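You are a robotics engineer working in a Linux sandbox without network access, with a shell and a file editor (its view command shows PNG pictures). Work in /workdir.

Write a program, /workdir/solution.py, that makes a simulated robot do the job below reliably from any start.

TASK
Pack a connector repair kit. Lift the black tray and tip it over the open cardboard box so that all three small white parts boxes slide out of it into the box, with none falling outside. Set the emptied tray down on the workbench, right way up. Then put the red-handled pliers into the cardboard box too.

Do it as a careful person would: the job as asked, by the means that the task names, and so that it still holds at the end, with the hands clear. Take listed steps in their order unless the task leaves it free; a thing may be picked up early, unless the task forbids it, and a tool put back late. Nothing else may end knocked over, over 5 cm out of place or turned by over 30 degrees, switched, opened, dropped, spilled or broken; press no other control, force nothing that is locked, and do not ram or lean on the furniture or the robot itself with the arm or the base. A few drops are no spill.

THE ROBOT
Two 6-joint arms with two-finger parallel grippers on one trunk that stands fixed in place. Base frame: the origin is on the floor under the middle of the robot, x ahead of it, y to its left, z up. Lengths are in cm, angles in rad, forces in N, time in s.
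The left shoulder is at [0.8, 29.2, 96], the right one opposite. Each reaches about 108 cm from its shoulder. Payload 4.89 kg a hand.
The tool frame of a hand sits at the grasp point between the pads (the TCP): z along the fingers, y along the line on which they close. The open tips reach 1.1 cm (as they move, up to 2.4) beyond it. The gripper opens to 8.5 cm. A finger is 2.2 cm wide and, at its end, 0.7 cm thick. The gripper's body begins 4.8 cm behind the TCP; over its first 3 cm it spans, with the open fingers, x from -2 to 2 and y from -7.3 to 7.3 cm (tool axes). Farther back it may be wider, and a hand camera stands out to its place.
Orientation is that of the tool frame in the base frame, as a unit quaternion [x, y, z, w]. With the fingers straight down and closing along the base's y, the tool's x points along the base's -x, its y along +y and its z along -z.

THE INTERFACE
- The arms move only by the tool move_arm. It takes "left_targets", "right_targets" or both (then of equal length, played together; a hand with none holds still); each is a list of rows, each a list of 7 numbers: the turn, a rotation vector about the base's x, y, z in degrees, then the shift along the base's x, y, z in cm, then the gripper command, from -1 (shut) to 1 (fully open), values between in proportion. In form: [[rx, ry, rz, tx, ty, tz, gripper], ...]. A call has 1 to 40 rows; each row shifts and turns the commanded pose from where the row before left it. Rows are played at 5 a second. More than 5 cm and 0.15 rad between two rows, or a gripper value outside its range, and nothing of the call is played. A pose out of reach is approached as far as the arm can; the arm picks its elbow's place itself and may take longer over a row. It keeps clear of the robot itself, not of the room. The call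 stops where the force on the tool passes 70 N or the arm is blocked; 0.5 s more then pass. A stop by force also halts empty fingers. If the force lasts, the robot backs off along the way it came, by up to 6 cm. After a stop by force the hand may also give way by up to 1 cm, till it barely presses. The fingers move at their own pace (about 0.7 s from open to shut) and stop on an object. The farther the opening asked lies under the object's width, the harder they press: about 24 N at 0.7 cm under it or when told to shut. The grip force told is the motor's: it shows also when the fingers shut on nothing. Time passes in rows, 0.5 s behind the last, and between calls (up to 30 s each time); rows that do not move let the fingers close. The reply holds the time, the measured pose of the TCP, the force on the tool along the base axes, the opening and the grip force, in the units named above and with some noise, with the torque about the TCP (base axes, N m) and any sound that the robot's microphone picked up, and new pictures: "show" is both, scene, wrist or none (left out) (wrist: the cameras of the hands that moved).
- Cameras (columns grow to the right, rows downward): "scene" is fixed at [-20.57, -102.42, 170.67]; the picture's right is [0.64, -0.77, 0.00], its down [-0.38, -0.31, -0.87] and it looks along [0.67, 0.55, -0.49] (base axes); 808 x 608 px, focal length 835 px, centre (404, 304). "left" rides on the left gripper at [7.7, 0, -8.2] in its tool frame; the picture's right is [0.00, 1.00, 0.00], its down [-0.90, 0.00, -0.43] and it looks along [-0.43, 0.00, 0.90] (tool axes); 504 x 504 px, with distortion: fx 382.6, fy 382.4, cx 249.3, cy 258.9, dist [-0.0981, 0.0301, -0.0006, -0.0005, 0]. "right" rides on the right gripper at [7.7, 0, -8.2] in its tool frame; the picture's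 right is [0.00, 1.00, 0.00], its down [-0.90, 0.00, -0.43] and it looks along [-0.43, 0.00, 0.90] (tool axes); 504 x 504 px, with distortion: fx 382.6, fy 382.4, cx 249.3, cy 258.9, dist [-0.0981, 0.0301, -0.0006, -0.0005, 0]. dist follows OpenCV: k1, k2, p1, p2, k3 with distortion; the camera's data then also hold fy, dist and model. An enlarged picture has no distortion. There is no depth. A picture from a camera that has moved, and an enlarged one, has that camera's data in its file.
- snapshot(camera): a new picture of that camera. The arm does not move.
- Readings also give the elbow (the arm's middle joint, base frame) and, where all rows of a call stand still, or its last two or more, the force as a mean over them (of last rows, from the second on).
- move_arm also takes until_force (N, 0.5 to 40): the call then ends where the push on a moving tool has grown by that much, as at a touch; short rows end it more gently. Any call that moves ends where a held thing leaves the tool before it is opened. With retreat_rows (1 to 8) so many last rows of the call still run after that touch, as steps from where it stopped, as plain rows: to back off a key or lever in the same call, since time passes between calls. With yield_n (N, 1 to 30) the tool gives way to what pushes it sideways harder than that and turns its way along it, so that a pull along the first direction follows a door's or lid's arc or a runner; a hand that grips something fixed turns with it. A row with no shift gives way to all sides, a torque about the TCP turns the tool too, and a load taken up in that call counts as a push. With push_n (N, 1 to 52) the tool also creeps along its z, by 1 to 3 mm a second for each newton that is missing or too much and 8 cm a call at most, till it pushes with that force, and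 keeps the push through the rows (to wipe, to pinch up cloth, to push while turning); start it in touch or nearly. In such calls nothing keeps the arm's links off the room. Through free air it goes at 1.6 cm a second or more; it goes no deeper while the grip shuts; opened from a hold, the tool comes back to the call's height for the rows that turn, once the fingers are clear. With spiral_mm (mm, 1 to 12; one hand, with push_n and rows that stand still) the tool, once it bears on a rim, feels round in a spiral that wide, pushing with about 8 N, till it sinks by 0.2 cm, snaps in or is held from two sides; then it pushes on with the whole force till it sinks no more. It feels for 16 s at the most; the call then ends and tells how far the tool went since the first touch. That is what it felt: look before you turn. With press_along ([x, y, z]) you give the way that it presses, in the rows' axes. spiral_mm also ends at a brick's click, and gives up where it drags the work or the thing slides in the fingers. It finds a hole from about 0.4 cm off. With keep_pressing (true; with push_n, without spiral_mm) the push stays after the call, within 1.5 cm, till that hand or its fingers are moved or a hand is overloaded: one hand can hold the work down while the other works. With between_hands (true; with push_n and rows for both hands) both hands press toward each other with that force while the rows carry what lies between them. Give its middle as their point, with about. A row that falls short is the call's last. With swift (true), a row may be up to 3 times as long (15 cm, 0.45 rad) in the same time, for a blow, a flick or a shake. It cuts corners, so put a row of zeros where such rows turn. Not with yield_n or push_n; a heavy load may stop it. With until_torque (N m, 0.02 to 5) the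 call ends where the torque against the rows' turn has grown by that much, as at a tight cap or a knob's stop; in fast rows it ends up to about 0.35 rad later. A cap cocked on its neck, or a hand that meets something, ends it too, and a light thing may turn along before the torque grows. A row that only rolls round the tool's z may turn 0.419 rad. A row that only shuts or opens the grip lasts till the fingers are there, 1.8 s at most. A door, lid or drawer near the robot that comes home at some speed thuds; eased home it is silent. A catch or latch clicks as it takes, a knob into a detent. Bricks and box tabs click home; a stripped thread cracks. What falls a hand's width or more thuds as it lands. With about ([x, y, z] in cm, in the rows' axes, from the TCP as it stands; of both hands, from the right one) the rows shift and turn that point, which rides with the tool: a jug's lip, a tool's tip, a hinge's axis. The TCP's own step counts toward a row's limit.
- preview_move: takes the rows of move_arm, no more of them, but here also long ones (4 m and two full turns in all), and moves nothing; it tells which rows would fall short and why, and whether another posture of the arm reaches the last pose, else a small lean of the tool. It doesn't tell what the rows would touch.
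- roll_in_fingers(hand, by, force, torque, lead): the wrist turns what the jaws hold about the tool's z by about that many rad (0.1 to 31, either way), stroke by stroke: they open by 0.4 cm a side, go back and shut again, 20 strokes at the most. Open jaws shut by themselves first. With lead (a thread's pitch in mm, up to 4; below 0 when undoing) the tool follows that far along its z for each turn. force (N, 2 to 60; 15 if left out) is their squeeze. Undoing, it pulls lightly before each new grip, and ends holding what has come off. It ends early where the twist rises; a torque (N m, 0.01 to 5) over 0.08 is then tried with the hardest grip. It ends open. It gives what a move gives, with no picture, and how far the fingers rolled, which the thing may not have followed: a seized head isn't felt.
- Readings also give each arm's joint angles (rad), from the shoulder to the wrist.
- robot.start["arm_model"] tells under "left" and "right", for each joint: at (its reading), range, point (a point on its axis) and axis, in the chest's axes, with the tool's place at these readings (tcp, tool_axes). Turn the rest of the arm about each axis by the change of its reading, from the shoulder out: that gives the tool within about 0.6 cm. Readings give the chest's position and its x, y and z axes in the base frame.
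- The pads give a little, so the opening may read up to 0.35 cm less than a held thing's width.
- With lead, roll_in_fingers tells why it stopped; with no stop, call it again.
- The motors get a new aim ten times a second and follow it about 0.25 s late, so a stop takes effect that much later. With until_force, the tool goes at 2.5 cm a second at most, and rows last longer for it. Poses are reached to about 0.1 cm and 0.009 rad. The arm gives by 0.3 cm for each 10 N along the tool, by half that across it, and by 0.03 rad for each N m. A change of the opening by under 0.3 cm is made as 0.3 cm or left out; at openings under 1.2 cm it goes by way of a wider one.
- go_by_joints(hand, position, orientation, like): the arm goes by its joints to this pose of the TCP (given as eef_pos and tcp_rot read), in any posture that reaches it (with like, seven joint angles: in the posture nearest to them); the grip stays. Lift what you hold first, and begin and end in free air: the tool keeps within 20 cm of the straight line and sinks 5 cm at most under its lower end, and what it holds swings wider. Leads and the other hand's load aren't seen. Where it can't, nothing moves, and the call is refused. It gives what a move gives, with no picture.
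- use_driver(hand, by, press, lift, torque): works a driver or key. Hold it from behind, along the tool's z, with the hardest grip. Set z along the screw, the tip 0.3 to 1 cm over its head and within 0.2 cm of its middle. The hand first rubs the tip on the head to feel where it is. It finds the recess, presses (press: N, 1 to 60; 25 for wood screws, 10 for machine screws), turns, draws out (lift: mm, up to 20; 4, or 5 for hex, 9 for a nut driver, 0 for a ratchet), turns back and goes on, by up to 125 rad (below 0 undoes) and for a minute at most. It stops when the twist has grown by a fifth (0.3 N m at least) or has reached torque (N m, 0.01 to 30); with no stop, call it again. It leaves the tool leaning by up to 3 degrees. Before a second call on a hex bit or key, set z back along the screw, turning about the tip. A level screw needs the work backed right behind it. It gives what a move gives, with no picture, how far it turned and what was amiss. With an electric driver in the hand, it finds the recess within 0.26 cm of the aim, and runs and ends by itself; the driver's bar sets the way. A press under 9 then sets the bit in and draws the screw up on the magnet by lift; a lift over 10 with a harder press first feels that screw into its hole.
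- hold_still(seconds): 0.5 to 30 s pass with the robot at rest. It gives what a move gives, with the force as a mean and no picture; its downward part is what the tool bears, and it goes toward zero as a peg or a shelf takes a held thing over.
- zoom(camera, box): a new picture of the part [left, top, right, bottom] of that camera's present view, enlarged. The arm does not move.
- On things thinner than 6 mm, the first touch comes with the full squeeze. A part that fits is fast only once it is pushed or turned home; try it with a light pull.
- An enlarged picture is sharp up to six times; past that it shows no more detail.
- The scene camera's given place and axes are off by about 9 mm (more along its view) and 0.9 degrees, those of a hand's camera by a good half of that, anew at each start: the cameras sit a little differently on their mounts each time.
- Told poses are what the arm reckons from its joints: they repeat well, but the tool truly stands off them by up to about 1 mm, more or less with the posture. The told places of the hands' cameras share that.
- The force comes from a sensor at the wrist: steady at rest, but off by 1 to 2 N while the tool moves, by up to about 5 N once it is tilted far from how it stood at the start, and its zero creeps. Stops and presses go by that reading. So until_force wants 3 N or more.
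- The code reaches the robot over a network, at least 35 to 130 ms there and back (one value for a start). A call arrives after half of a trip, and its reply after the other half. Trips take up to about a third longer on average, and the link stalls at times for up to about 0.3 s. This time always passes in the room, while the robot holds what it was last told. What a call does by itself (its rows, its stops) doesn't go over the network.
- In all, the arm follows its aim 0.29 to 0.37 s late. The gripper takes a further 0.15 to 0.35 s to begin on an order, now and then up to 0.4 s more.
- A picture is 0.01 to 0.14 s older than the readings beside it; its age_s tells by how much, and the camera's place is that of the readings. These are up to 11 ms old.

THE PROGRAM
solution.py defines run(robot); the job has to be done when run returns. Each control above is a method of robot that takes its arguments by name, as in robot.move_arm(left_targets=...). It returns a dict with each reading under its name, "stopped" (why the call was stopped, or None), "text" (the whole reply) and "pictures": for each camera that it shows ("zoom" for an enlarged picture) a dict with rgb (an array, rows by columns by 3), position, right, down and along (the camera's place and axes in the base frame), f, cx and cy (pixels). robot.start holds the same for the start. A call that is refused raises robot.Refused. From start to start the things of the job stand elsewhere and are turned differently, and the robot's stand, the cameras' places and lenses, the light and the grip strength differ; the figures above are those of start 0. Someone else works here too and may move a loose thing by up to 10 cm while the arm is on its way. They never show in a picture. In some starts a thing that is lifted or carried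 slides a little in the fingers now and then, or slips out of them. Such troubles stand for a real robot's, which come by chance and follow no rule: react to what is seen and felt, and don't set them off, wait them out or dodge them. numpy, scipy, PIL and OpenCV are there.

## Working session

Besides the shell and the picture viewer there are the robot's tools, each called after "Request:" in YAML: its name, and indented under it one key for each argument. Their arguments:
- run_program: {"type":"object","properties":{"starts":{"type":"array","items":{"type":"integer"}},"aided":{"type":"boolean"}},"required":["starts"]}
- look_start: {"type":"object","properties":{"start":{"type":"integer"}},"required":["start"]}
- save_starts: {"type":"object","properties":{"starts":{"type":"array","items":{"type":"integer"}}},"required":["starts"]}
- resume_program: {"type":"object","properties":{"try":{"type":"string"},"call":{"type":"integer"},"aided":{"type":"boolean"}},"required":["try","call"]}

Start 0 reads:
t: 0.0
left_eef_pos: [46.16, 11.11, 121.54]
left_tcp_rot: [0.001, 1.0, 0.0, 0.0]
left_wrist_force: [0.0, 0.0, 0.0]
left_wrist_torque: [0.0, 0.0, 0.0]
left_gripper_width: 8.52
left_grasp_force: 0.0
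left_joint angles: [0.387, 0.007, 0.0, 1.377, 1.384, 1.571, 0.386]
left_elbow: [6.01, 41.2, 138.49]
right_eef_pos: [40.44, -24.66, 127.35]
right_tcp_rot: [0.0, 1.0, 0.0, 0.001]
right_wrist_force: [0.0, 0.0, 0.0]
right_wrist_torque: [0.0, 0.0, 0.0]
right_gripper_width: 8.52
right_grasp_force: 0.2
right_joint angles: [0.112, -0.246, 0.0, 1.442, 1.197, 1.571, 0.112]
right_elbow: [-4.28, -42.51, 137.21]
chest position: [0.0, 0.0, 96.0]
chest axes: [[1.0, -0.0002, 0.0], [0.0002, 1.0, 0.0], [0.0, 0.0, 1.0]]
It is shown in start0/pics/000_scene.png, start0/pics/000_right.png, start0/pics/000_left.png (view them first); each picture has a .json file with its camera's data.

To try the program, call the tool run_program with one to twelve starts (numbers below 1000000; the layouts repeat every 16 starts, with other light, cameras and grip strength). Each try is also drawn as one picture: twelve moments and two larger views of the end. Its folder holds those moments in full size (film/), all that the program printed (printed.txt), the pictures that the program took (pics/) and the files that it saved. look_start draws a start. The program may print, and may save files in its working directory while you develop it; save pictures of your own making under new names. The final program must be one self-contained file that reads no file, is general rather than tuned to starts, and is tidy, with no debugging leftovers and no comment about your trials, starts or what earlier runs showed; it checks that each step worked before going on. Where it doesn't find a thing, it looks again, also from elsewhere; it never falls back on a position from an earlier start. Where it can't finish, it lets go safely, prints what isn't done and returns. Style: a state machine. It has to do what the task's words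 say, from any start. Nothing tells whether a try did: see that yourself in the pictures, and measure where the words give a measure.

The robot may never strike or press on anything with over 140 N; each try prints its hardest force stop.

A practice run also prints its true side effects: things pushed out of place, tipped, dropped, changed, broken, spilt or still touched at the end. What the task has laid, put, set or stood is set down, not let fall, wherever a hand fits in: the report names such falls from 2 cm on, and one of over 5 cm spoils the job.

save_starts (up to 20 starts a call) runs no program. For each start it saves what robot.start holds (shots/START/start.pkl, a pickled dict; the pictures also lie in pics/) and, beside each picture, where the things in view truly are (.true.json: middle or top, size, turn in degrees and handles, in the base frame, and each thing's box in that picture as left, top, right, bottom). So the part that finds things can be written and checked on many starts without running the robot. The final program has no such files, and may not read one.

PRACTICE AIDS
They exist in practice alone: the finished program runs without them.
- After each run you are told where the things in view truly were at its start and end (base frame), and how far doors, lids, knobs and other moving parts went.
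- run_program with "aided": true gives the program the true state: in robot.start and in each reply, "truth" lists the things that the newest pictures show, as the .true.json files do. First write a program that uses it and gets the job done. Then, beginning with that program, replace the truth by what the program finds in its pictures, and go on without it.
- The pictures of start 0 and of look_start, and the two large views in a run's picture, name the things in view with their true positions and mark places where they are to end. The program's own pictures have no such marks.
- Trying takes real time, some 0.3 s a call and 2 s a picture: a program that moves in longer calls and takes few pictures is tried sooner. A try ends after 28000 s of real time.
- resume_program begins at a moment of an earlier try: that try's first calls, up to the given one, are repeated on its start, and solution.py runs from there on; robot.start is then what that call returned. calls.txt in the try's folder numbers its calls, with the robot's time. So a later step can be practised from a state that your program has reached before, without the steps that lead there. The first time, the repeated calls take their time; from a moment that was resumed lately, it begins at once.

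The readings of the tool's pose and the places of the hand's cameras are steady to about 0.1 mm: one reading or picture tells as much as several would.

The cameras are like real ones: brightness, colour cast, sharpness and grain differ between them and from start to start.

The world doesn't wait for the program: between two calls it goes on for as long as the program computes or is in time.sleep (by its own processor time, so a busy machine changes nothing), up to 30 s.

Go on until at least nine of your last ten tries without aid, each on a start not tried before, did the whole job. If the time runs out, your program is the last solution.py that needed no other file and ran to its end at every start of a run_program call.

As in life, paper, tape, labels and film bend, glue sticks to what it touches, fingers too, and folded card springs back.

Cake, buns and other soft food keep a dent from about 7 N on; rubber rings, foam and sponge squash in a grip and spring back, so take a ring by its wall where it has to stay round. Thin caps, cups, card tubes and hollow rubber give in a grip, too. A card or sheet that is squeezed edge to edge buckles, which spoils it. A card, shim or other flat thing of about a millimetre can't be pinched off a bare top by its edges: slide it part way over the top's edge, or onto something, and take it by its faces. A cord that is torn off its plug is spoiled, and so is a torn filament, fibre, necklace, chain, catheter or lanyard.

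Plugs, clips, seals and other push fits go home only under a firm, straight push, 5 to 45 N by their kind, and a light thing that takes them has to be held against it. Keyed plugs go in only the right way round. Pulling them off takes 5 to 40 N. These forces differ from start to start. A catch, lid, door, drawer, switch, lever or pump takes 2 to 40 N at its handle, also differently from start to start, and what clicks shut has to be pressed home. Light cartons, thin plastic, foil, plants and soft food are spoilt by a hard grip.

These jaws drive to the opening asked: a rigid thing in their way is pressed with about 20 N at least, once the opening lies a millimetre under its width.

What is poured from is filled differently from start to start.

```bash
cd /workdir; ls -laR . | head -50; cat start0/pics/*.json; nproc; free -g; python3 -c "import cv2, scipy, numpy; print(cv2.__version__, scipy.__version__, numpy.__version__)"; pip list 2>/dev/null
```

```text
.:
total 16
drwxr-xr-x  4 agent agent 4096 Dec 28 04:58 .
drwxr-xr-x 22 root  root  4096 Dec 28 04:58 ..
drwxr-xr-x  2 agent agent 4096 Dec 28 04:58 pics
drwxr-xr-x  3 agent agent 4096 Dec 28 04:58 start0

./pics:
total 8
drwxr-xr-x 2 agent agent 4096 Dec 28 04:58 .
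drwxr-xr-x 4 agent agent 4096 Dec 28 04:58 ..

./start0:
total 12
drwxr-xr-x 3 agent agent 4096 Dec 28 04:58 .
drwxr-xr-x 4 agent agent 4096 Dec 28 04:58 ..
drwxr-xr-x 2 agent agent 4096 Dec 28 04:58 pics

./start0/pics:
total 1376
drwxr-xr-x 2 agent agent   4096 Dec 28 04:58 .
drwxr-xr-x 3 agent agent   4096 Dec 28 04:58 ..
-rw-r--r-- 1 agent agent    273 Jan  1  1970 000_left.json
-rw-r--r-- 1 agent agent 298287 Jan  1  1970 000_left.png
-rw-r--r-- 1 agent agent    274 Jan  1  1970 000_right.json
-rw-r--r-- 1 agent agent 309798 Jan  1  1970 000_right.png
-rw-r--r-- 1 agent agent    198 Jan  1  1970 000_scene.json
-rw-r--r-- 1 agent agent 776160 Jan  1  1970 000_scene.png
{"position": [38.54, 11.14, 129.74], "right": [0.0014, 1.0, -0.0005], "down": [0.9026, -0.001, 0.4305], "along": [0.4305, -0.001, -0.9026], "f": 382.6, "cx": 249.3, "cy": 258.9, "fy": 382.4, "dist": [-0.0981, 0.0301, -0.0006, -0.0005, 0], "model": "radial", "age_s": 0.016}{"position": [32.67, -24.73, 135.36], "right": [-0.001, 1.0, -0.001], "down": [0.9019, 0.0013, 0.4319], "along": [0.4319, -0.0005, -0.9019], "f": 382.6, "cx": 249.3, "cy": 258.9, "fy": 382.4, "dist": [-0.0981, 0.0301, -0.0006, -0.0005, 0], "model": "radial", "age_s": 0.046}{"position": [-20.57, -102.42, 170.67], "right": [0.6357, -0.7719, 0.0], "down": [-0.3792, -0.3123, -0.871], "along": [0.6724, 0.5537, -0.4912], "f": 835.2, "cx": 404.0, "cy": 304.0, "age_s": 0.021}2
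               total        used        free      shared  buff/cache   available
Mem:               3           0           3           0           0           3
Swap:              0           0           0
4.12.0 1.16.1 2.3.5
```

View /workdir/start0/pics/000_scene.png

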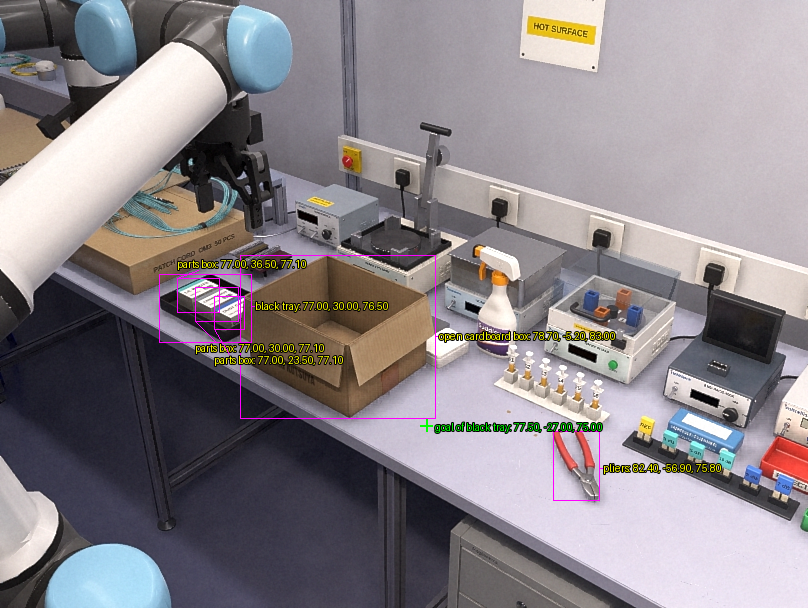

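View /workdir/start0/pics/000_left.png

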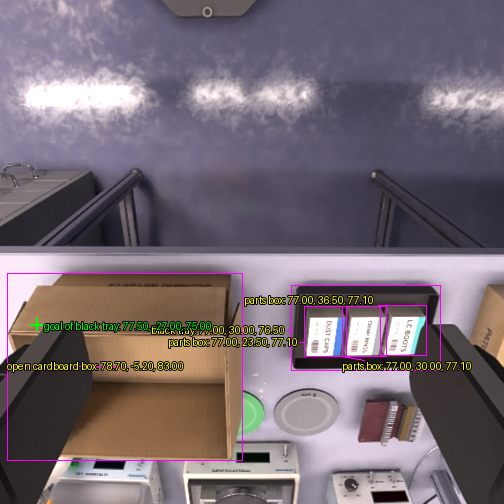

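View /workdir/start0/pics/000_right.png

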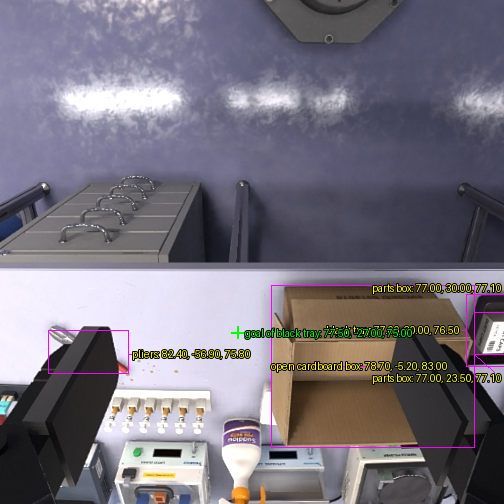

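Request:
save_starts:
  starts: [0,1,2,3,4,5,6,7,8,9,10,11,12,13,14,15]

```text
shots/0: start.pkl, pics/000_scene.true.json, pics/000_right.true.json, pics/000_left.true.json
shots/1: start.pkl, pics/000_scene.true.json, pics/000_right.true.json, pics/000_left.true.json
shots/2: start.pkl, pics/000_scene.true.json, pics/000_right.true.json, pics/000_left.true.json
shots/3: start.pkl, pics/000_scene.true.json, pics/000_right.true.json, pics/000_left.true.json
shots/4: start.pkl, pics/000_scene.true.json, pics/000_right.true.json, pics/000_left.true.json
shots/5: start.pkl, pics/000_scene.true.json, pics/000_right.true.json, pics/000_left.true.json
shots/6: start.pkl, pics/000_scene.true.json, pics/000_right.true.json, pics/000_left.true.json
shots/7: start.pkl, pics/000_scene.true.json, pics/000_right.true.json, pics/000_left.true.json
shots/8: start.pkl, pics/000_scene.true.json, pics/000_right.true.json, pics/000_left.true.json
shots/9: start.pkl, pics/000_scene.true.json, pics/000_right.true.json, pics/000_left.true.json
shots/10: start.pkl, pics/000_scene.true.json, pics/000_right.true.json, pics/000_left.true.json
shots/11: start.pkl, pics/000_scene.true.json, pics/000_right.true.json, pics/000_left.true.json
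shots/12: start.pkl, pics/000_scene.true.json, pics/000_right.true.json, pics/000_left.true.json
shots/13: start.pkl, pics/000_scene.true.json, pics/000_right.true.json, pics/000_left.true.json
shots/14: start.pkl, pics/000_scene.true.json, pics/000_right.true.json, pics/000_left.true.json
shots/15: start.pkl, pics/000_scene.true.json, pics/000_right.true.json, pics/000_left.true.json
```

```bash
cd /workdir; ls -R shots/0; cat shots/0/pics/000_scene.true.json; echo; python3 -c "
import pickle
d=pickle.load(open('shots/0/start.pkl','rb'))
for k,v in d.items():
    if k=='pictures':
        for c,p in v.items(): print(c,{a:(b if a!='rgb' else b.shape) for a,b in p.items()})
    else: print(k,repr(v))
"
```

```text
shots/0:
pics
start.pkl

shots/0/pics:
000_left.json
000_left.png
000_left.true.json
000_right.json
000_right.png
000_right.true.json
000_scene.json
000_scene.png
000_scene.true.json
{"time_s": 0.0, "things": [{"name": "black tray", "centre": [77.0, 30.0, 76.5], "size": [22.5, 15.0, 3.0], "yaw": -90.0, "tilt": 0, "foot_top_z": [75.0, 78.0], "box": [159, 274, 251, 342]}, {"name": "open cardboard box", "centre": [78.7, -5.2, 83.0], "size": [30.8, 26.7, 16.0], "yaw": -90.0, "tilt": 0, "foot_top_z": [75.0, 91.0], "box": [240, 255, 435, 418]}, {"name": "parts box", "centre": [77.0, 36.5, 77.1], "size": [7.5, 5.5, 3.5], "yaw": 0.0, "tilt": 0, "foot_top_z": [75.4, 78.9], "box": [177, 278, 219, 312]}, {"name": "parts box", "centre": [77.0, 30.0, 77.1], "size": [7.5, 5.5, 3.5], "yaw": 0.0, "tilt": 0, "foot_top_z": [75.4, 78.9], "box": [195, 287, 238, 321]}, {"name": "parts box", "centre": [77.0, 23.5, 77.1], "size": [7.5, 5.5, 3.5], "yaw": 0.0, "tilt": 0, "foot_top_z": [75.4, 78.9], "box": [214, 296, 244, 329]}, {"name": "workbench", "top": [77.5, -27.0, 75.0], "size":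 [150.0, 25.0], "yaw": -90.0}, {"name": "pliers", "centre": [82.4, -56.9, 75.8], "size": [17.3, 4.0, 1.6], "yaw": -135.0, "tilt": 1, "foot_top_z": [74.8, 76.7], "handles": [[85.8, -54.6, 75.7]], "box": [553, 431, 599, 500]}]}
stopped None
text 't: 0.0\nleft_eef_pos: [46.16, 11.11, 121.54]\nleft_tcp_rot: [0.001, 1.0, 0.0, 0.0]\nleft_wrist_force: [0.0, 0.0, 0.0]\nleft_wrist_torque: [0.0, 0.0, 0.0]\nleft_gripper_width: 8.52\nleft_grasp_force: 0.0\nleft_joint angles: [0.387, 0.007, 0.0, 1.377, 1.384, 1.571, 0.386]\nleft_elbow: [6.01, 41.2, 138.49]\nright_eef_pos: [40.44, -24.66, 127.35]\nright_tcp_rot: [0.0, 1.0, 0.0, 0.001]\nright_wrist_force: [0.0, 0.0, 0.0]\nright_wrist_torque: [0.0, 0.0, 0.0]\nright_gripper_width: 8.52\nright_grasp_force: 0.2\nright_joint angles: [0.112, -0.246, 0.0, 1.442, 1.197, 1.571, 0.112]\nright_elbow: [-4.28, -42.51, 137.21]\nchest position: [0.0, 0.0, 96.0]\nchest axes: [[1.0, -0.0002, 0.0], [0.0002, 1.0, 0.0], [0.0, 0.0, 1.0]]'
t 0.0
left_eef_pos [46.16, 11.11, 121.54]
left_tcp_rot [0.001, 1.0, 0.0, 0.0]
left_wrist_force [0.0, 0.0, 0.0]
left_wrist_torque [0.0, 0.0, 0.0]
left_gripper_width 8.52
left_grasp_force 0.0
left_joint angles [0.387, 0.007, 0.0, 1.377, 1.384, 1.571, 0.386]
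left_elbow [6.01, 41.2, 138.49]
right_eef_pos [40.44, -24.66, 127.35]
right_tcp_rot [0.0, 1.0, 0.0, 0.001]
right_wrist_force [0.0, 0.0, 0.0]
right_wrist_torque [0.0, 0.0, 0.0]
right_gripper_width 8.52
right_grasp_force 0.2
right_joint angles [0.112, -0.246, 0.0, 1.442, 1.197, 1.571, 0.112]
right_elbow [-4.28, -42.51, 137.21]
chest position [0.0, 0.0, 96.0]
chest axes [[1.0, -0.0002, 0.0], [0.0002, 1.0, 0.0], [0.0, 0.0, 1.0]]
scene {'position': array([ -20.57, -102.42,  170.67]), 'right': array([ 0.6357, -0.7719,  0.    ]), 'down': array([-0.3792, -0.3123, -0.871 ]), 'along': array([ 0.6724,  0.5537, -0.4912]), 'f': 835.2, 'cx': 404.0, 'cy': 304.0, 'age_s': 0.021, 'rgb': (608, 808, 3)}
right {'position': array([ 32.67, -24.73, 135.36]), 'right': array([-0.001,  1.   , -0.001]), 'down': array([0.9019, 0.0013, 0.4319]), 'along': array([ 4.319e-01, -5.000e-04, -9.019e-01]), 'f': 382.6, 'cx': 249.3, 'cy': 258.9, 'fy': 382.4, 'dist': array([-0.0981,  0.0301, -0.0006, -0.0005,  0.    ]), 'model': 'radial', 'age_s': 0.046, 'rgb': (504, 504, 3)}
left {'position': array([ 38.54,  11.14, 129.74]), 'right': array([ 1.4e-03,  1.0e+00, -5.0e-04]), 'down': array([ 0.9026, -0.001 ,  0.4305]), 'along': array([ 0.4305, -0.001 , -0.9026]), 'f': 382.6, 'cx': 249.3, 'cy': 258.9, 'fy': 382.4, 'dist': array([-0.0981,  0.0301, -0.0006, -0.0005,  0.    ]), 'model': 'radial', 'age_s': 0.016, 'rgb': (504, 504, 3)}
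arm_model {'left': {'at': [0.38781, 0.00768, 0.0, 1.37706, 1.38492, 1.57045, 0.38589], 'range': [[-2.96706, 2.96706], [-1.65806, 1.95477], [0.0, 0.0], [0.03491, 2.86234], [-1.15192, 4.76475], [-2.96706, 2.96706], [-3.05433, 3.05433]], 'point': [[6.0, 42.0, 0.0], [0.78, 29.22, 0.0], [0.78, 29.22, 0.0], [6.04, 41.23, 42.5], [41.71, 26.66, 49.74], [36.9, 14.9, 49.74], [46.16, 11.12, 39.74]], 'axis': [[0.0, 0.0, -1.0], [0.3781, 0.9258, 0.0], [0.0, 0.0, 0.0], [0.3781, 0.9258, 0.0], [-0.3781, -0.9258, 0.0], [0.9258, -0.3781, 0.0], [0.0002, 0.0004, 1.0]], 'slides': [False, False, False, False, False, False, False], 'tcp': [46.16, 11.11, 25.54], 'tool_axes': [[-1.0, 0.0019, 0.0002], [0.0019, 1.0, -0.0004], [-0.0002, -0.0004, -1.0]]}, 'right': {'at': [0.11222, -0.24539, 0.0, 1.44234, 1.19817, 1.57149, 0.11188], 'range': [[-2.96706, 2.96706], [-1.65806, 1.95477], [0.0, 0.0], [0.03491, 2.86234], [-1.15192, 4.76475], [-2.96706, 2.96706], [-3.05433, 3.05433]], 'point': [[6.0, -42.0, 0.0], [4.46, -28.29, 0.0], [4.46, -28.29, 0.0], [-4.34, -42.46, 41.23], [31.92, -38.37, 55.54], [30.5, -25.75, 55.54], [40.45, -24.64, 45.55]], 'axis': [[0.0, 0.0, 1.0], [-0.112, 0.9937, 0.0], [0.0, 0.0, 0.0], [-0.112, 0.9937, 0.0], [0.112, -0.9937, 0.0], [-0.9937, -0.112, -0.0012], [0.0013, -0.0005, -1.0]], 'slides': [False, False, False, False, False, False, False], 'tcp': [40.47, -24.65, 31.35], 'tool_axes': [[-1.0, -0.0003, -0.0013], [-0.0003, 1.0, -0.0005], [0.0013, -0.0005, -1.0]]}}
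```

```bash
cd /workdir; python3 -c "
import pickle,json
for s in range(16):
    d=pickle.load(open(f'shots/{s}/start.pkl','rb'))
    print('==',s,d['left_eef_pos'],d['right_eef_pos'],d['chest position'],d['chest axes'][0], d['scene']['position'], d['scene']['f'], d['left']['f'])
    seen={}
    for c in ['scene','left','right']:
        for t in json.load(open(f'shots/{s}/pics/000_{c}.true.json'))['things']:
            k=(t['name'],tuple(t.get('centre',t.get('top'))))
            if k not in seen:
                seen[k]=1
                print('  ',c,{a:b for a,b in t.items() if a!='box'})
"
python3 -c "
from PIL import Image
for g in range(4):
    im=Image.new('RGB',(1616,1216))
    for i in range(4):
        im.paste(Image.open(f'/workdir/shots/{g*4+i}/pics/000_scene.png'),((i%2)*808,(i//2)*608))
    im.save(f'/tmp/sc{g}.png')
"
```

```text
Traceback (most recent call last):
  File "<string>", line 5, in <module>
    print('==',s,d['left_eef_pos'],d['right_eef_pos'],d['chest position'],d['chest axes'][0], d['scene']['position'], d['scene']['f'], d['left']['f'])
                                                                                              ~^^^^^^^^^
KeyError: 'scene'
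```

View /tmp/sc0.png

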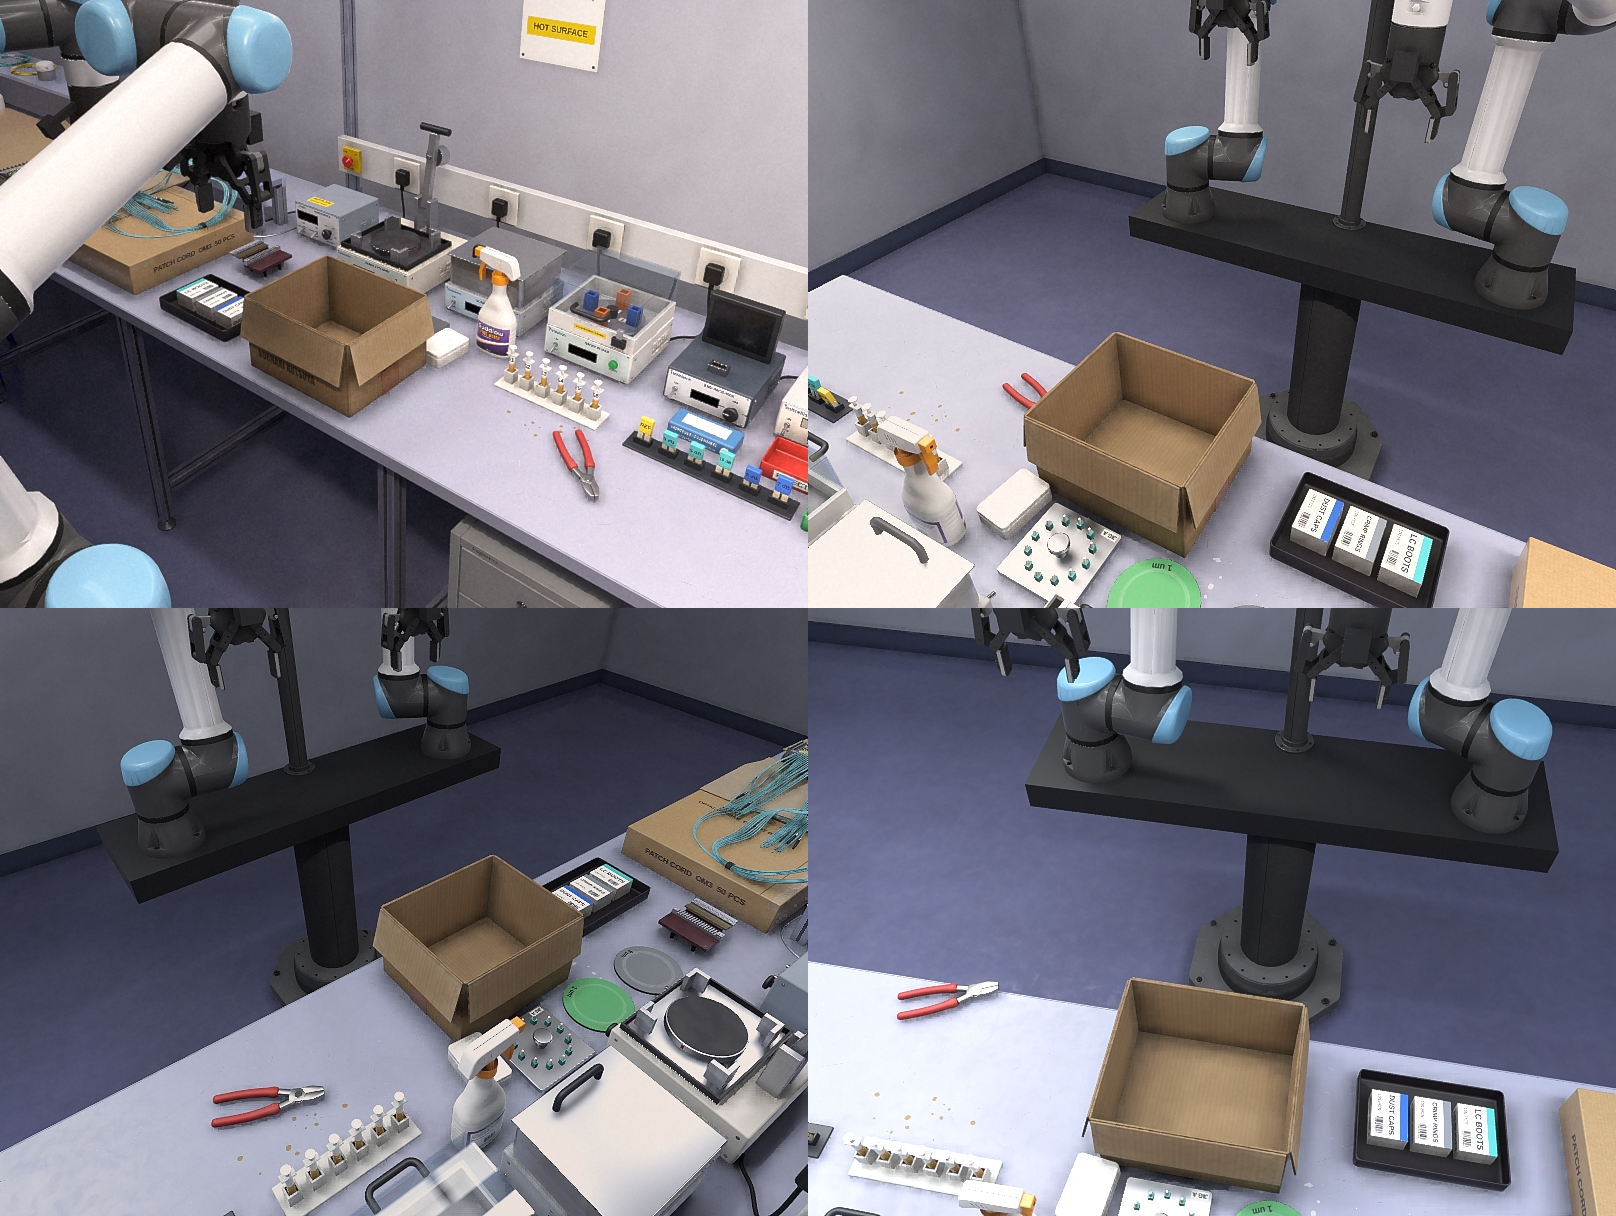

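```bash
cd /workdir; python3 -c "
import pickle,json
for s in range(16):
    d=pickle.load(open(f'shots/{s}/start.pkl','rb'))
    P=d['pictures']
    print('==',s,d['left_eef_pos'],d['right_eef_pos'],d['chest position'],d['chest axes'][0], P['scene']['position'], P['scene']['f'], P['left']['f'], P['left']['rgb'].shape)
    seen={}
    for c in ['scene','left','right']:
        for t in json.load(open(f'shots/{s}/pics/000_{c}.true.json'))['things']:
            k=(t['name'],tuple(t.get('centre',t.get('top'))))
            if k not in seen:
                seen[k]=1
                print('  ',*[b for a,b in t.items() if a!='box'])
"
```

```text
== 0 [46.16, 11.11, 121.54] [40.44, -24.66, 127.35] [0.0, 0.0, 96.0] [1.0, -0.0002, 0.0] [ -20.57 -102.42  170.67] 835.2 382.6 (504, 504, 3)
   black tray [77.0, 30.0, 76.5] [22.5, 15.0, 3.0] -90.0 0 [75.0, 78.0]
   open cardboard box [78.7, -5.2, 83.0] [30.8, 26.7, 16.0] -90.0 0 [75.0, 91.0]
   parts box [77.0, 36.5, 77.1] [7.5, 5.5, 3.5] 0.0 0 [75.4, 78.9]
   parts box [77.0, 30.0, 77.1] [7.5, 5.5, 3.5] 0.0 0 [75.4, 78.9]
   parts box [77.0, 23.5, 77.1] [7.5, 5.5, 3.5] 0.0 0 [75.4, 78.9]
   workbench [77.5, -27.0, 75.0] [150.0, 25.0] -90.0
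   pliers [82.4, -56.9, 75.8] [17.3, 4.0, 1.6] -135.0 1 [74.8, 76.7] [[85.8, -54.6, 75.7]]
== 1 [43.93, 17.77, 124.21] [35.27, -16.06, 129.65] [-0.01, -0.01, 96.01] [1.0, 0.0, 0.0] [139.3   35.02 156.07] 593.6 382.6 (504, 504, 3)
   black tray [82.0, 30.0, 76.5] [22.5, 15.0, 3.0] -90.0 0 [75.0, 78.0]
   open cardboard box [83.7, -5.2, 83.0] [30.8, 26.7, 16.0] -90.0 0 [75.0, 91.0]
   parts box [82.0, 36.5, 77.1] [7.5, 5.5, 3.5] 0.0 0 [75.4, 78.9]
   parts box [82.0, 30.0, 77.1] [7.5, 5.5, 3.5] 0.0 0 [75.4, 78.9]
   parts box [82.0, 23.5, 77.1] [7.5, 5.5, 3.5] 0.0 0 [75.4, 78.9]
   workbench [82.5, -27.0, 75.0] [150.0, 25.0] -90.0
   pliers [81.9, -31.7, 75.8] [17.3, 4.0, 1.6] 74.0 1 [74.8, 76.7] [[80.0, -35.4, 75.7]]
== 2 [38.24, 6.24, 120.11] [46.12, -31.87, 127.01] [-0.0, -0.01, 96.0] [1.0, 0.0, 0.0] [135.5  -67.15 158.6 ] 586.4 382.6 (504, 504, 3)
   black tray [77.0, 25.0, 76.5] [22.5, 15.0, 3.0] -90.0 0 [75.0, 78.0]
   open cardboard box [78.7, -10.2, 83.0] [30.8, 26.7, 16.0] -90.0 0 [75.0, 91.0]
   parts box [77.0, 31.5, 77.1] [7.5, 5.5, 3.5] 0.0 0 [75.4, 78.9]
   parts box [77.0, 25.0, 77.1] [7.5, 5.5, 3.5] 0.0 0 [75.4, 78.9]
   parts box [77.0, 18.5, 77.1] [7.5, 5.5, 3.5] 0.0 0 [75.4, 78.9]
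   workbench [77.5, -32.0, 75.0] [150.0, 25.0] -90.0
   pliers [81.4, -54.5, 75.8] [17.3, 4.0, 1.6] 65.0 1 [74.8, 76.7] [[79.0, -57.9, 75.7]]
== 3 [38.03, 7.66, 124.76] [44.81, -33.69, 128.27] [-0.01, 0.0, 96.01] [1.0, -0.0002, 0.0] [126.48   2.91 183.73] 723.6 382.6 (504, 504, 3)
   black tray [77.0, 30.0, 76.5] [22.5, 15.0, 3.0] -90.0 0 [75.0, 78.0]
   open cardboard box [78.7, -5.2, 83.0] [30.8, 26.7, 16.0] -90.0 0 [75.0, 91.0]
   parts box [77.0, 36.5, 77.1] [7.5, 5.5, 3.5] 0.0 0 [75.4, 78.9]
   parts box [77.0, 30.0, 77.1] [7.5, 5.5, 3.5] 0.0 0 [75.4, 78.9]
   parts box [77.0, 23.5, 77.1] [7.5, 5.5, 3.5] 0.0 0 [75.4, 78.9]
   workbench [77.5, -27.0, 75.0] [150.0, 25.0] -90.0
   pliers [68.0, -52.0, 75.8] [17.3, 4.0, 1.6] 114.0 1 [74.8, 76.7] [[68.9, -56.0, 75.7]]
== 4 [37.29, 10.57, 124.6] [49.43, -26.41, 120.13] [0.0, -0.0, 96.0] [1.0, -0.0002, 0.0] [108.8  -60.82 164.41] 537.3 382.6 (504, 504, 3)
   black tray [72.0, 30.0, 76.5] [22.5, 15.0, 3.0] -90.0 0 [75.0, 78.0]
   open cardboard box [73.7, -5.2, 83.0] [30.8, 26.7, 16.0] -90.0 0 [75.0, 91.0]
   parts box [72.0, 36.5, 77.1] [7.5, 5.5, 3.5] 0.0 0 [75.4, 78.9]
   parts box [72.0, 30.0, 77.1] [7.5, 5.5, 3.5] 0.0 0 [75.4, 78.9]
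   parts box [72.0, 23.5, 77.1] [7.5, 5.5, 3.5] 0.0 0 [75.4, 78.9]
   workbench [72.5, -27.0, 75.0] [150.0, 25.0] -90.0
   pliers [77.2, -33.8, 75.8] [17.3, 4.0, 1.6] -60.0 1 [74.8, 76.7] [[75.8, -29.9, 75.7]]
== 5 [52.98, 18.28, 119.64] [51.46, -32.87, 119.48] [0.01, -0.01, 96.01] [1.0, -0.0002, 0.0] [ 73.97 -75.05 159.54] 637.7 382.6 (504, 504, 3)
   black tray [77.0, 25.0, 76.5] [22.5, 15.0, 3.0] -90.0 0 [75.0, 78.0]
   open cardboard box [78.7, -10.2, 83.0] [30.8, 26.7, 16.0] -90.0 0 [75.0, 91.0]
   parts box [77.0, 31.5, 77.1] [7.5, 5.5, 3.5] 0.0 0 [75.4, 78.9]
   parts box [77.0, 25.0, 77.1] [7.5, 5.5, 3.5] 0.0 0 [75.4, 78.9]
   parts box [77.0, 18.5, 77.1] [7.5, 5.5, 3.5] 0.0 0 [75.4, 78.9]
   workbench [77.5, -32.0, 75.0] [150.0, 25.0] -90.0
   pliers [85.8, -32.9, 75.8] [17.3, 4.0, 1.6] 171.0 1 [74.8, 76.7] [[89.7, -34.3, 75.7]]
== 6 [36.22, 13.9, 130.02] [44.15, -17.4, 123.61] [-0.01, -0.01, 96.0] [1.0, 0.0, 0.0] [138.5   29.25 159.73] 690.6 382.6 (504, 504, 3)
   black tray [72.0, 35.0, 76.5] [22.5, 15.0, 3.0] -90.0 0 [75.0, 78.0]
   open cardboard box [73.7, -0.2, 83.0] [30.8, 26.7, 16.0] -90.0 0 [75.0, 91.0]
   parts box [72.0, 41.5, 77.1] [7.5, 5.5, 3.5] 0.0 0 [75.4, 78.9]
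   parts box [72.0, 35.0, 77.1] [7.5, 5.5, 3.5] 0.0 0 [75.4, 78.9]
   parts box [72.0, 28.5, 77.1] [7.5, 5.5, 3.5] 0.0 0 [75.4, 78.9]
   workbench [72.5, -22.0, 75.0] [150.0, 25.0] -90.0
   pliers [72.6, -38.7, 75.8] [17.3, 4.0, 1.6] -74.0 1 [74.8, 76.7] [[72.2, -34.6, 75.7]]
== 7 [36.39, 13.31, 127.31] [55.87, -37.27, 119.98] [0.01, -0.03, 96.01] [1.0, -0.0002, 0.0] [113.25  29.29 180.5 ] 715.5 382.6 (504, 504, 3)
   black tray [72.0, 30.0, 76.5] [22.5, 15.0, 3.0] -90.0 0 [75.0, 78.0]
   open cardboard box [73.7, -5.2, 83.0] [30.8, 26.7, 16.0] -90.0 0 [75.0, 91.0]
   parts box [72.0, 36.5, 77.1] [7.5, 5.5, 3.5] 0.0 0 [75.4, 78.9]
   parts box [72.0, 30.0, 77.1] [7.5, 5.5, 3.5] 0.0 0 [75.4, 78.9]
   parts box [72.0, 23.5, 77.1] [7.5, 5.5, 3.5] 0.0 0 [75.4, 78.9]
   workbench [72.5, -27.0, 75.0] [150.0, 25.0] -90.0
   pliers [77.4, -34.2, 75.8] [17.3, 4.0, 1.6] -177.0 1 [74.8, 76.7] [[81.4, -34.7, 75.7]]
== 8 [37.5, 10.05, 126.69] [40.53, -24.65, 128.77] [0.01, -0.0, 95.99] [1.0, -0.0002, 0.0] [ 67.14 -73.9  182.07] 552.6 382.6 (504, 504, 3)
   black tray [77.0, 30.0, 76.5] [22.5, 15.0, 3.0] -90.0 0 [75.0, 78.0]
   open cardboard box [78.7, -5.2, 83.0] [30.8, 26.7, 16.0] -90.0 0 [75.0, 91.0]
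   parts box [77.0, 36.5, 77.1] [7.5, 5.5, 3.5] 0.0 0 [75.4, 78.9]
   parts box [77.0, 30.0, 77.1] [7.5, 5.5, 3.5] 0.0 0 [75.4, 78.9]
   parts box [77.0, 23.5, 77.1] [7.5, 5.5, 3.5] 0.0 0 [75.4, 78.9]
   workbench [77.5, -27.0, 75.0] [150.0, 25.0] -90.0
   pliers [80.6, -49.1, 75.8] [17.3, 4.0, 1.6] 159.0 1 [74.8, 76.7] [[84.1, -51.2, 75.7]]
== 9 [46.65, 8.56, 120.1] [46.52, -31.22, 126.88] [-0.01, -0.01, 95.99] [1.0, -0.0002, 0.0] [136.37 -32.59 173.83] 705.2 382.6 (504, 504, 3)
   black tray [77.0, 30.0, 76.5] [22.5, 15.0, 3.0] -90.0 0 [75.0, 78.0]
   open cardboard box [78.7, -5.2, 83.0] [30.8, 26.7, 16.0] -90.0 0 [75.0, 91.0]
   parts box [77.0, 36.5, 77.1] [7.5, 5.5, 3.5] 0.0 0 [75.4, 78.9]
   parts box [77.0, 30.0, 77.1] [7.5, 5.5, 3.5] 0.0 0 [75.4, 78.9]
   parts box [77.0, 23.5, 77.1] [7.5, 5.5, 3.5] 0.0 0 [75.4, 78.9]
   workbench [77.5, -27.0, 75.0] [150.0, 25.0] -90.0
   pliers [79.7, -45.6, 75.8] [17.3, 4.0, 1.6] -111.0 1 [74.8, 76.7] [[81.9, -42.1, 75.7]]
== 10 [37.49, 10.05, 127.86] [47.45, -29.9, 126.21] [-0.0, 0.01, 96.0] [1.0, -0.0002, 0.0] [135.86 -55.8  190.3 ] 770.1 382.6 (504, 504, 3)
   black tray [72.0, 30.0, 76.5] [22.5, 15.0, 3.0] -90.0 0 [75.0, 78.0]
   open cardboard box [73.7, -5.2, 83.0] [30.8, 26.7, 16.0] -90.0 0 [75.0, 91.0]
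   parts box [72.0, 36.5, 77.1] [7.5, 5.5, 3.5] 0.0 0 [75.4, 78.9]
   parts box [72.0, 30.0, 77.1] [7.5, 5.5, 3.5] 0.0 0 [75.4, 78.9]
   parts box [72.0, 23.5, 77.1] [7.5, 5.5, 3.5] 0.0 0 [75.4, 78.9]
   workbench [72.5, -27.0, 75.0] [150.0, 25.0] -90.0
   pliers [72.7, -30.9, 75.8] [17.3, 4.0, 1.6] -4.0 1 [74.8, 76.7] [[68.8, -29.8, 75.7]]
== 11 [38.02, 7.93, 128.02] [46.02, -32.1, 127.81] [0.01, -0.0, 95.99] [1.0, -0.0002, 0.0] [ 85.93 -69.44 164.06] 525.8 382.6 (504, 504, 3)
   black tray [82.0, 25.0, 76.5] [22.5, 15.0, 3.0] -90.0 0 [75.0, 78.0]
   open cardboard box [83.7, -10.2, 83.0] [30.8, 26.7, 16.0] -90.0 0 [75.0, 91.0]
   parts box [82.0, 31.5, 77.1] [7.5, 5.5, 3.5] 0.0 0 [75.4, 78.9]
   parts box [82.0, 25.0, 77.1] [7.5, 5.5, 3.5] 0.0 0 [75.4, 78.9]
   parts box [82.0, 18.5, 77.1] [7.5, 5.5, 3.5] 0.0 0 [75.4, 78.9]
   workbench [82.5, -32.0, 75.0] [150.0, 25.0] -90.0
   pliers [75.5, -33.4, 75.8] [17.3, 4.0, 1.6] -28.0 1 [74.8, 76.7] [[72.3, -30.8, 75.7]]
== 12 [37.2, 11.02, 124.36] [50.71, -40.06, 124.28] [0.01, -0.0, 96.0] [1.0, -0.0002, 0.0] [129.71   6.49 187.01] 702.5 382.6 (504, 504, 3)
   black tray [82.0, 25.0, 76.5] [22.5, 15.0, 3.0] -90.0 0 [75.0, 78.0]
   open cardboard box [83.7, -10.2, 83.0] [30.8, 26.7, 16.0] -90.0 0 [75.0, 91.0]
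   parts box [82.0, 31.5, 77.1] [7.5, 5.5, 3.5] 0.0 0 [75.4, 78.9]
   parts box [82.0, 25.0, 77.1] [7.5, 5.5, 3.5] 0.0 0 [75.4, 78.9]
   parts box [82.0, 18.5, 77.1] [7.5, 5.5, 3.5] 0.0 0 [75.4, 78.9]
   workbench [82.5, -32.0, 75.0] [150.0, 25.0] -90.0
   pliers [83.8, -61.8, 75.8] [17.3, 4.0, 1.6] 171.0 1 [74.8, 76.7] [[87.7, -63.2, 75.7]]
== 13 [52.34, 20.05, 119.59] [50.73, -23.99, 120.43] [0.0, -0.01, 96.01] [1.0, -0.0002, 0.0] [129.41  -1.17 186.12] 745.6 382.6 (504, 504, 3)
   black tray [72.0, 35.0, 76.5] [22.5, 15.0, 3.0] -90.0 0 [75.0, 78.0]
   open cardboard box [73.7, -0.2, 83.0] [30.8, 26.7, 16.0] -90.0 0 [75.0, 91.0]
   parts box [72.0, 41.5, 77.1] [7.5, 5.5, 3.5] 0.0 0 [75.4, 78.9]
   parts box [72.0, 35.0, 77.1] [7.5, 5.5, 3.5] 0.0 0 [75.4, 78.9]
   parts box [72.0, 28.5, 77.1] [7.5, 5.5, 3.5] 0.0 0 [75.4, 78.9]
   workbench [72.5, -22.0, 75.0] [150.0, 25.0] -90.0
   pliers [80.9, -46.5, 75.8] [17.3, 4.0, 1.6] 98.0 1 [74.8, 76.7] [[80.7, -50.6, 75.7]]
== 14 [37.16, 11.1, 125.11] [45.71, -32.43, 124.13] [-0.0, -0.0, 95.98] [1.0, 0.0, 0.0] [137.17 -61.63 154.55] 637.5 382.6 (504, 504, 3)
   black tray [72.0, 30.0, 76.5] [22.5, 15.0, 3.0] -90.0 0 [75.0, 78.0]
   open cardboard box [73.7, -5.2, 83.0] [30.8, 26.7, 16.0] -90.0 0 [75.0, 91.0]
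   parts box [72.0, 36.5, 77.1] [7.5, 5.5, 3.5] 0.0 0 [75.4, 78.9]
   parts box [72.0, 30.0, 77.1] [7.5, 5.5, 3.5] 0.0 0 [75.4, 78.9]
   parts box [72.0, 23.5, 77.1] [7.5, 5.5, 3.5] 0.0 0 [75.4, 78.9]
   workbench [72.5, -27.0, 75.0] [150.0, 25.0] -90.0
   pliers [67.7, -55.4, 75.8] [17.3, 4.0, 1.6] -58.0 1 [74.8, 76.7] [[66.2, -51.6, 75.7]]
== 15 [36.38, 13.62, 129.09] [41.93, -22.16, 128.5] [0.0, -0.0, 95.99] [1.0, -0.0002, 0.0] [112.47 -48.29 165.86] 541.1 382.6 (504, 504, 3)
   black tray [72.0, 30.0, 76.5] [22.5, 15.0, 3.0] -90.0 0 [75.0, 78.0]
   open cardboard box [73.7, -5.2, 83.0] [30.8, 26.7, 16.0] -90.0 0 [75.0, 91.0]
   parts box [72.0, 36.5, 77.1] [7.5, 5.5, 3.5] 0.0 0 [75.4, 78.9]
   parts box [72.0, 30.0, 77.1] [7.5, 5.5, 3.5] 0.0 0 [75.4, 78.9]
   parts box [72.0, 23.5, 77.1] [7.5, 5.5, 3.5] 0.0 0 [75.4, 78.9]
   workbench [72.5, -27.0, 75.0] [150.0, 25.0] -90.0
   pliers [70.3, -31.0, 75.8] [17.3, 4.0, 1.6] 117.0 1 [74.8, 76.7] [[71.5, -34.9, 75.7]]
```

View /tmp/sc1.png

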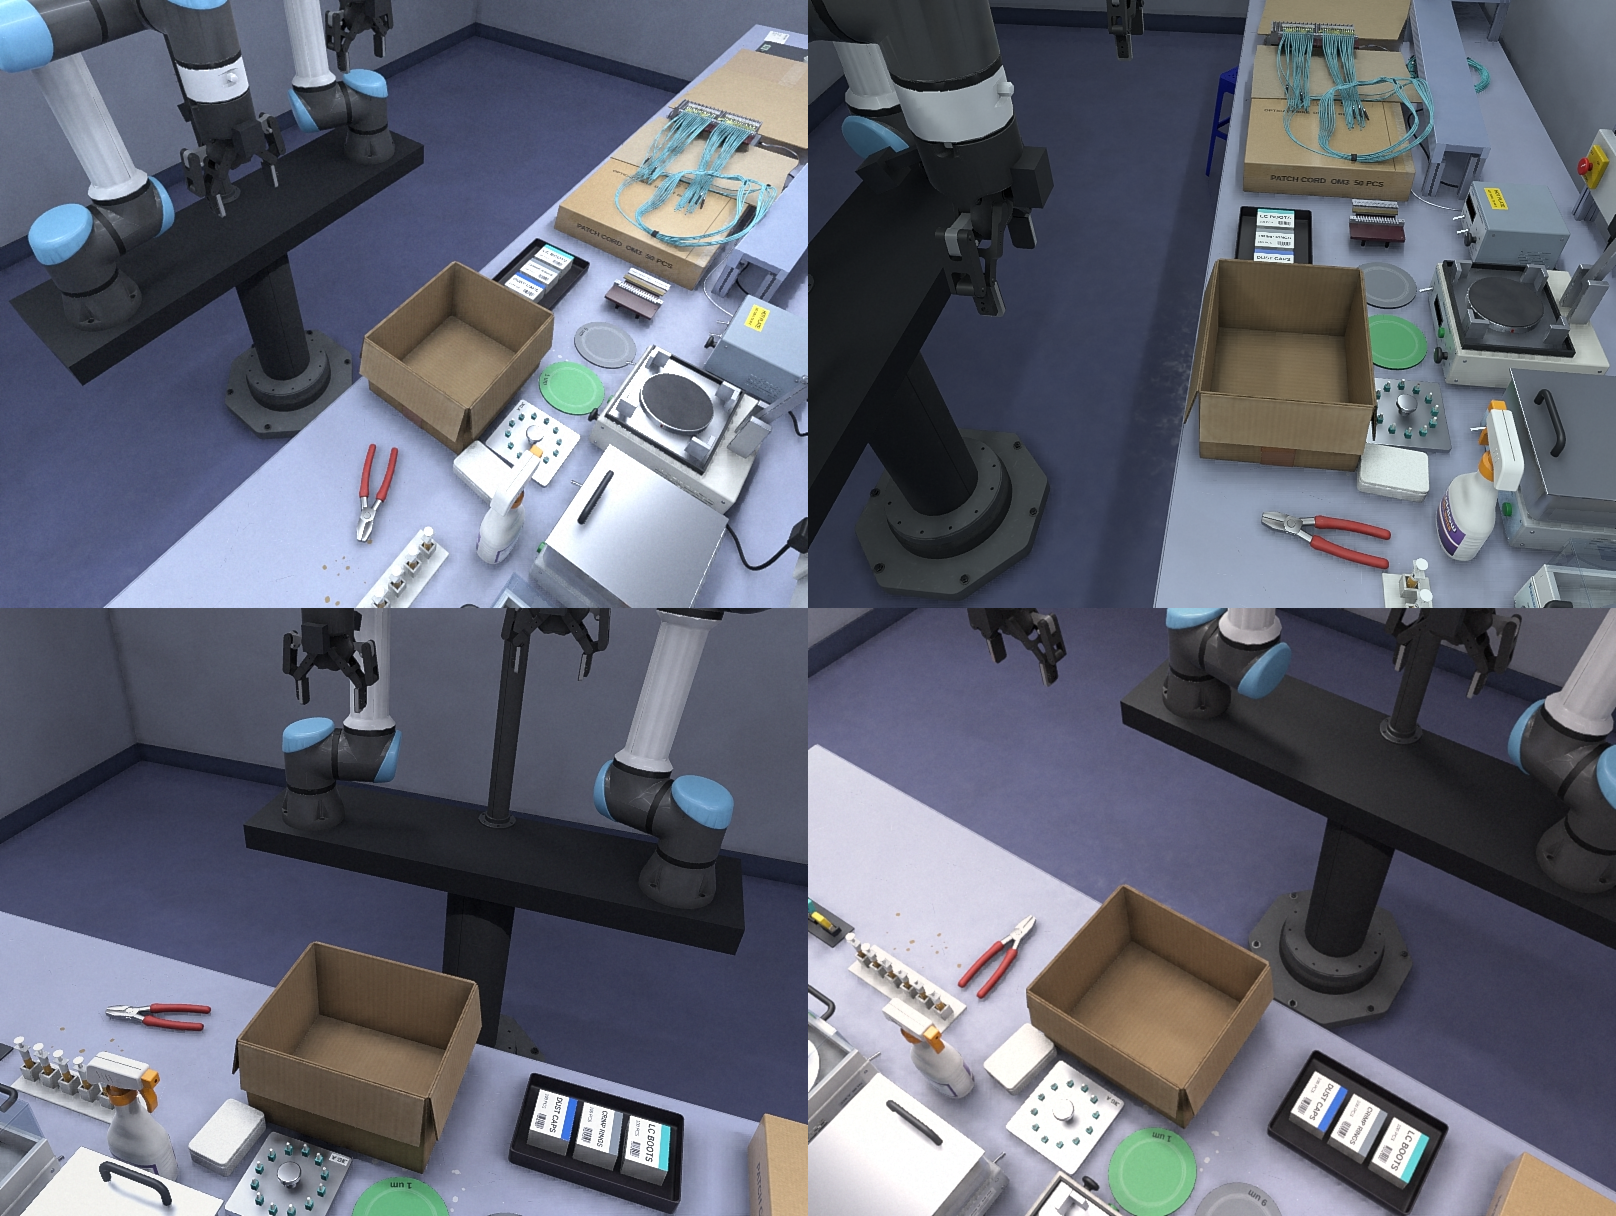

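```bash
mkdir -p /workdir/dev; cd /workdir; cat > solution.py <<'EOF'
import numpy as np, pickle
from scipy.spatial.transform import Rotation as Rot
DOWN = np.array([[-1,0,0],[0,1,0],[0,0,-1.]])
def run(robot):
    st = dict(robot.start)
    shots = {}
    def go(hand, p, R, g=1):
        p0 = np.array(st[hand+'_eef_pos']); R0 = Rot.from_quat(st[hand+'_tcp_rot'])
        rv = (Rot.from_matrix(R)*R0.inv()).as_rotvec(); d = np.array(p)-p0
        n = int(max(1, np.ceil(np.linalg.norm(d)/4), np.ceil(np.linalg.norm(rv)/0.12)))
        r = robot.move_arm(**{hand+'_targets': [[*np.degrees(rv/n), *(d/n), g]]*n+[[0]*6+[g]]})
        st.update(r); return r
    def snap(name, cam):
        r = robot.snapshot(camera=cam); shots[name] = r['pictures'][cam]; return r
    ry = lambda a: Rot.from_euler('y', a, degrees=True).as_matrix()
    rz = lambda a: Rot.from_euler('z', a, degrees=True).as_matrix()
    r = go('left', [70, 30, 100], DOWN); print(r['text']); print(r.keys())
    r = snap('tray1', 'left'); print(r['text'])
    r = robot.zoom(camera='left', box=[130,130,380,380]); print(r['text']); print({k:(v if k!='rgb' else v.shape) for k,v in r['pictures']['zoom'].items()})
    r = go('left', [72, 30, 85], DOWN); snap('tray2', 'left')
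    r = go('left', [62, 30, 80], ry(-60)@DOWN); snap('tray3', 'left')
    r = go('left', [70, 30, 110], DOWN)
    r = go('left', [78, -5, 115], DOWN); snap('box1', 'left')
    r = go('left', [78, -5, 115], DOWN, -1); snap('box2', 'left')
    r = go('left', [78, -5, 115], ry(25)@DOWN, -1); snap('box3', 'left')
    r = go('right', [76, -55, 105], DOWN); snap('pl1', 'right')
    r = go('right', [82, -56, 88], DOWN); snap('pl2', 'right')
    print(robot.preview_move(right_targets=[[0,0,0,30,0,0,1]]))
    pickle.dump(shots, open('shots.pkl','wb'))
EOF
```

```text
(no output)
```

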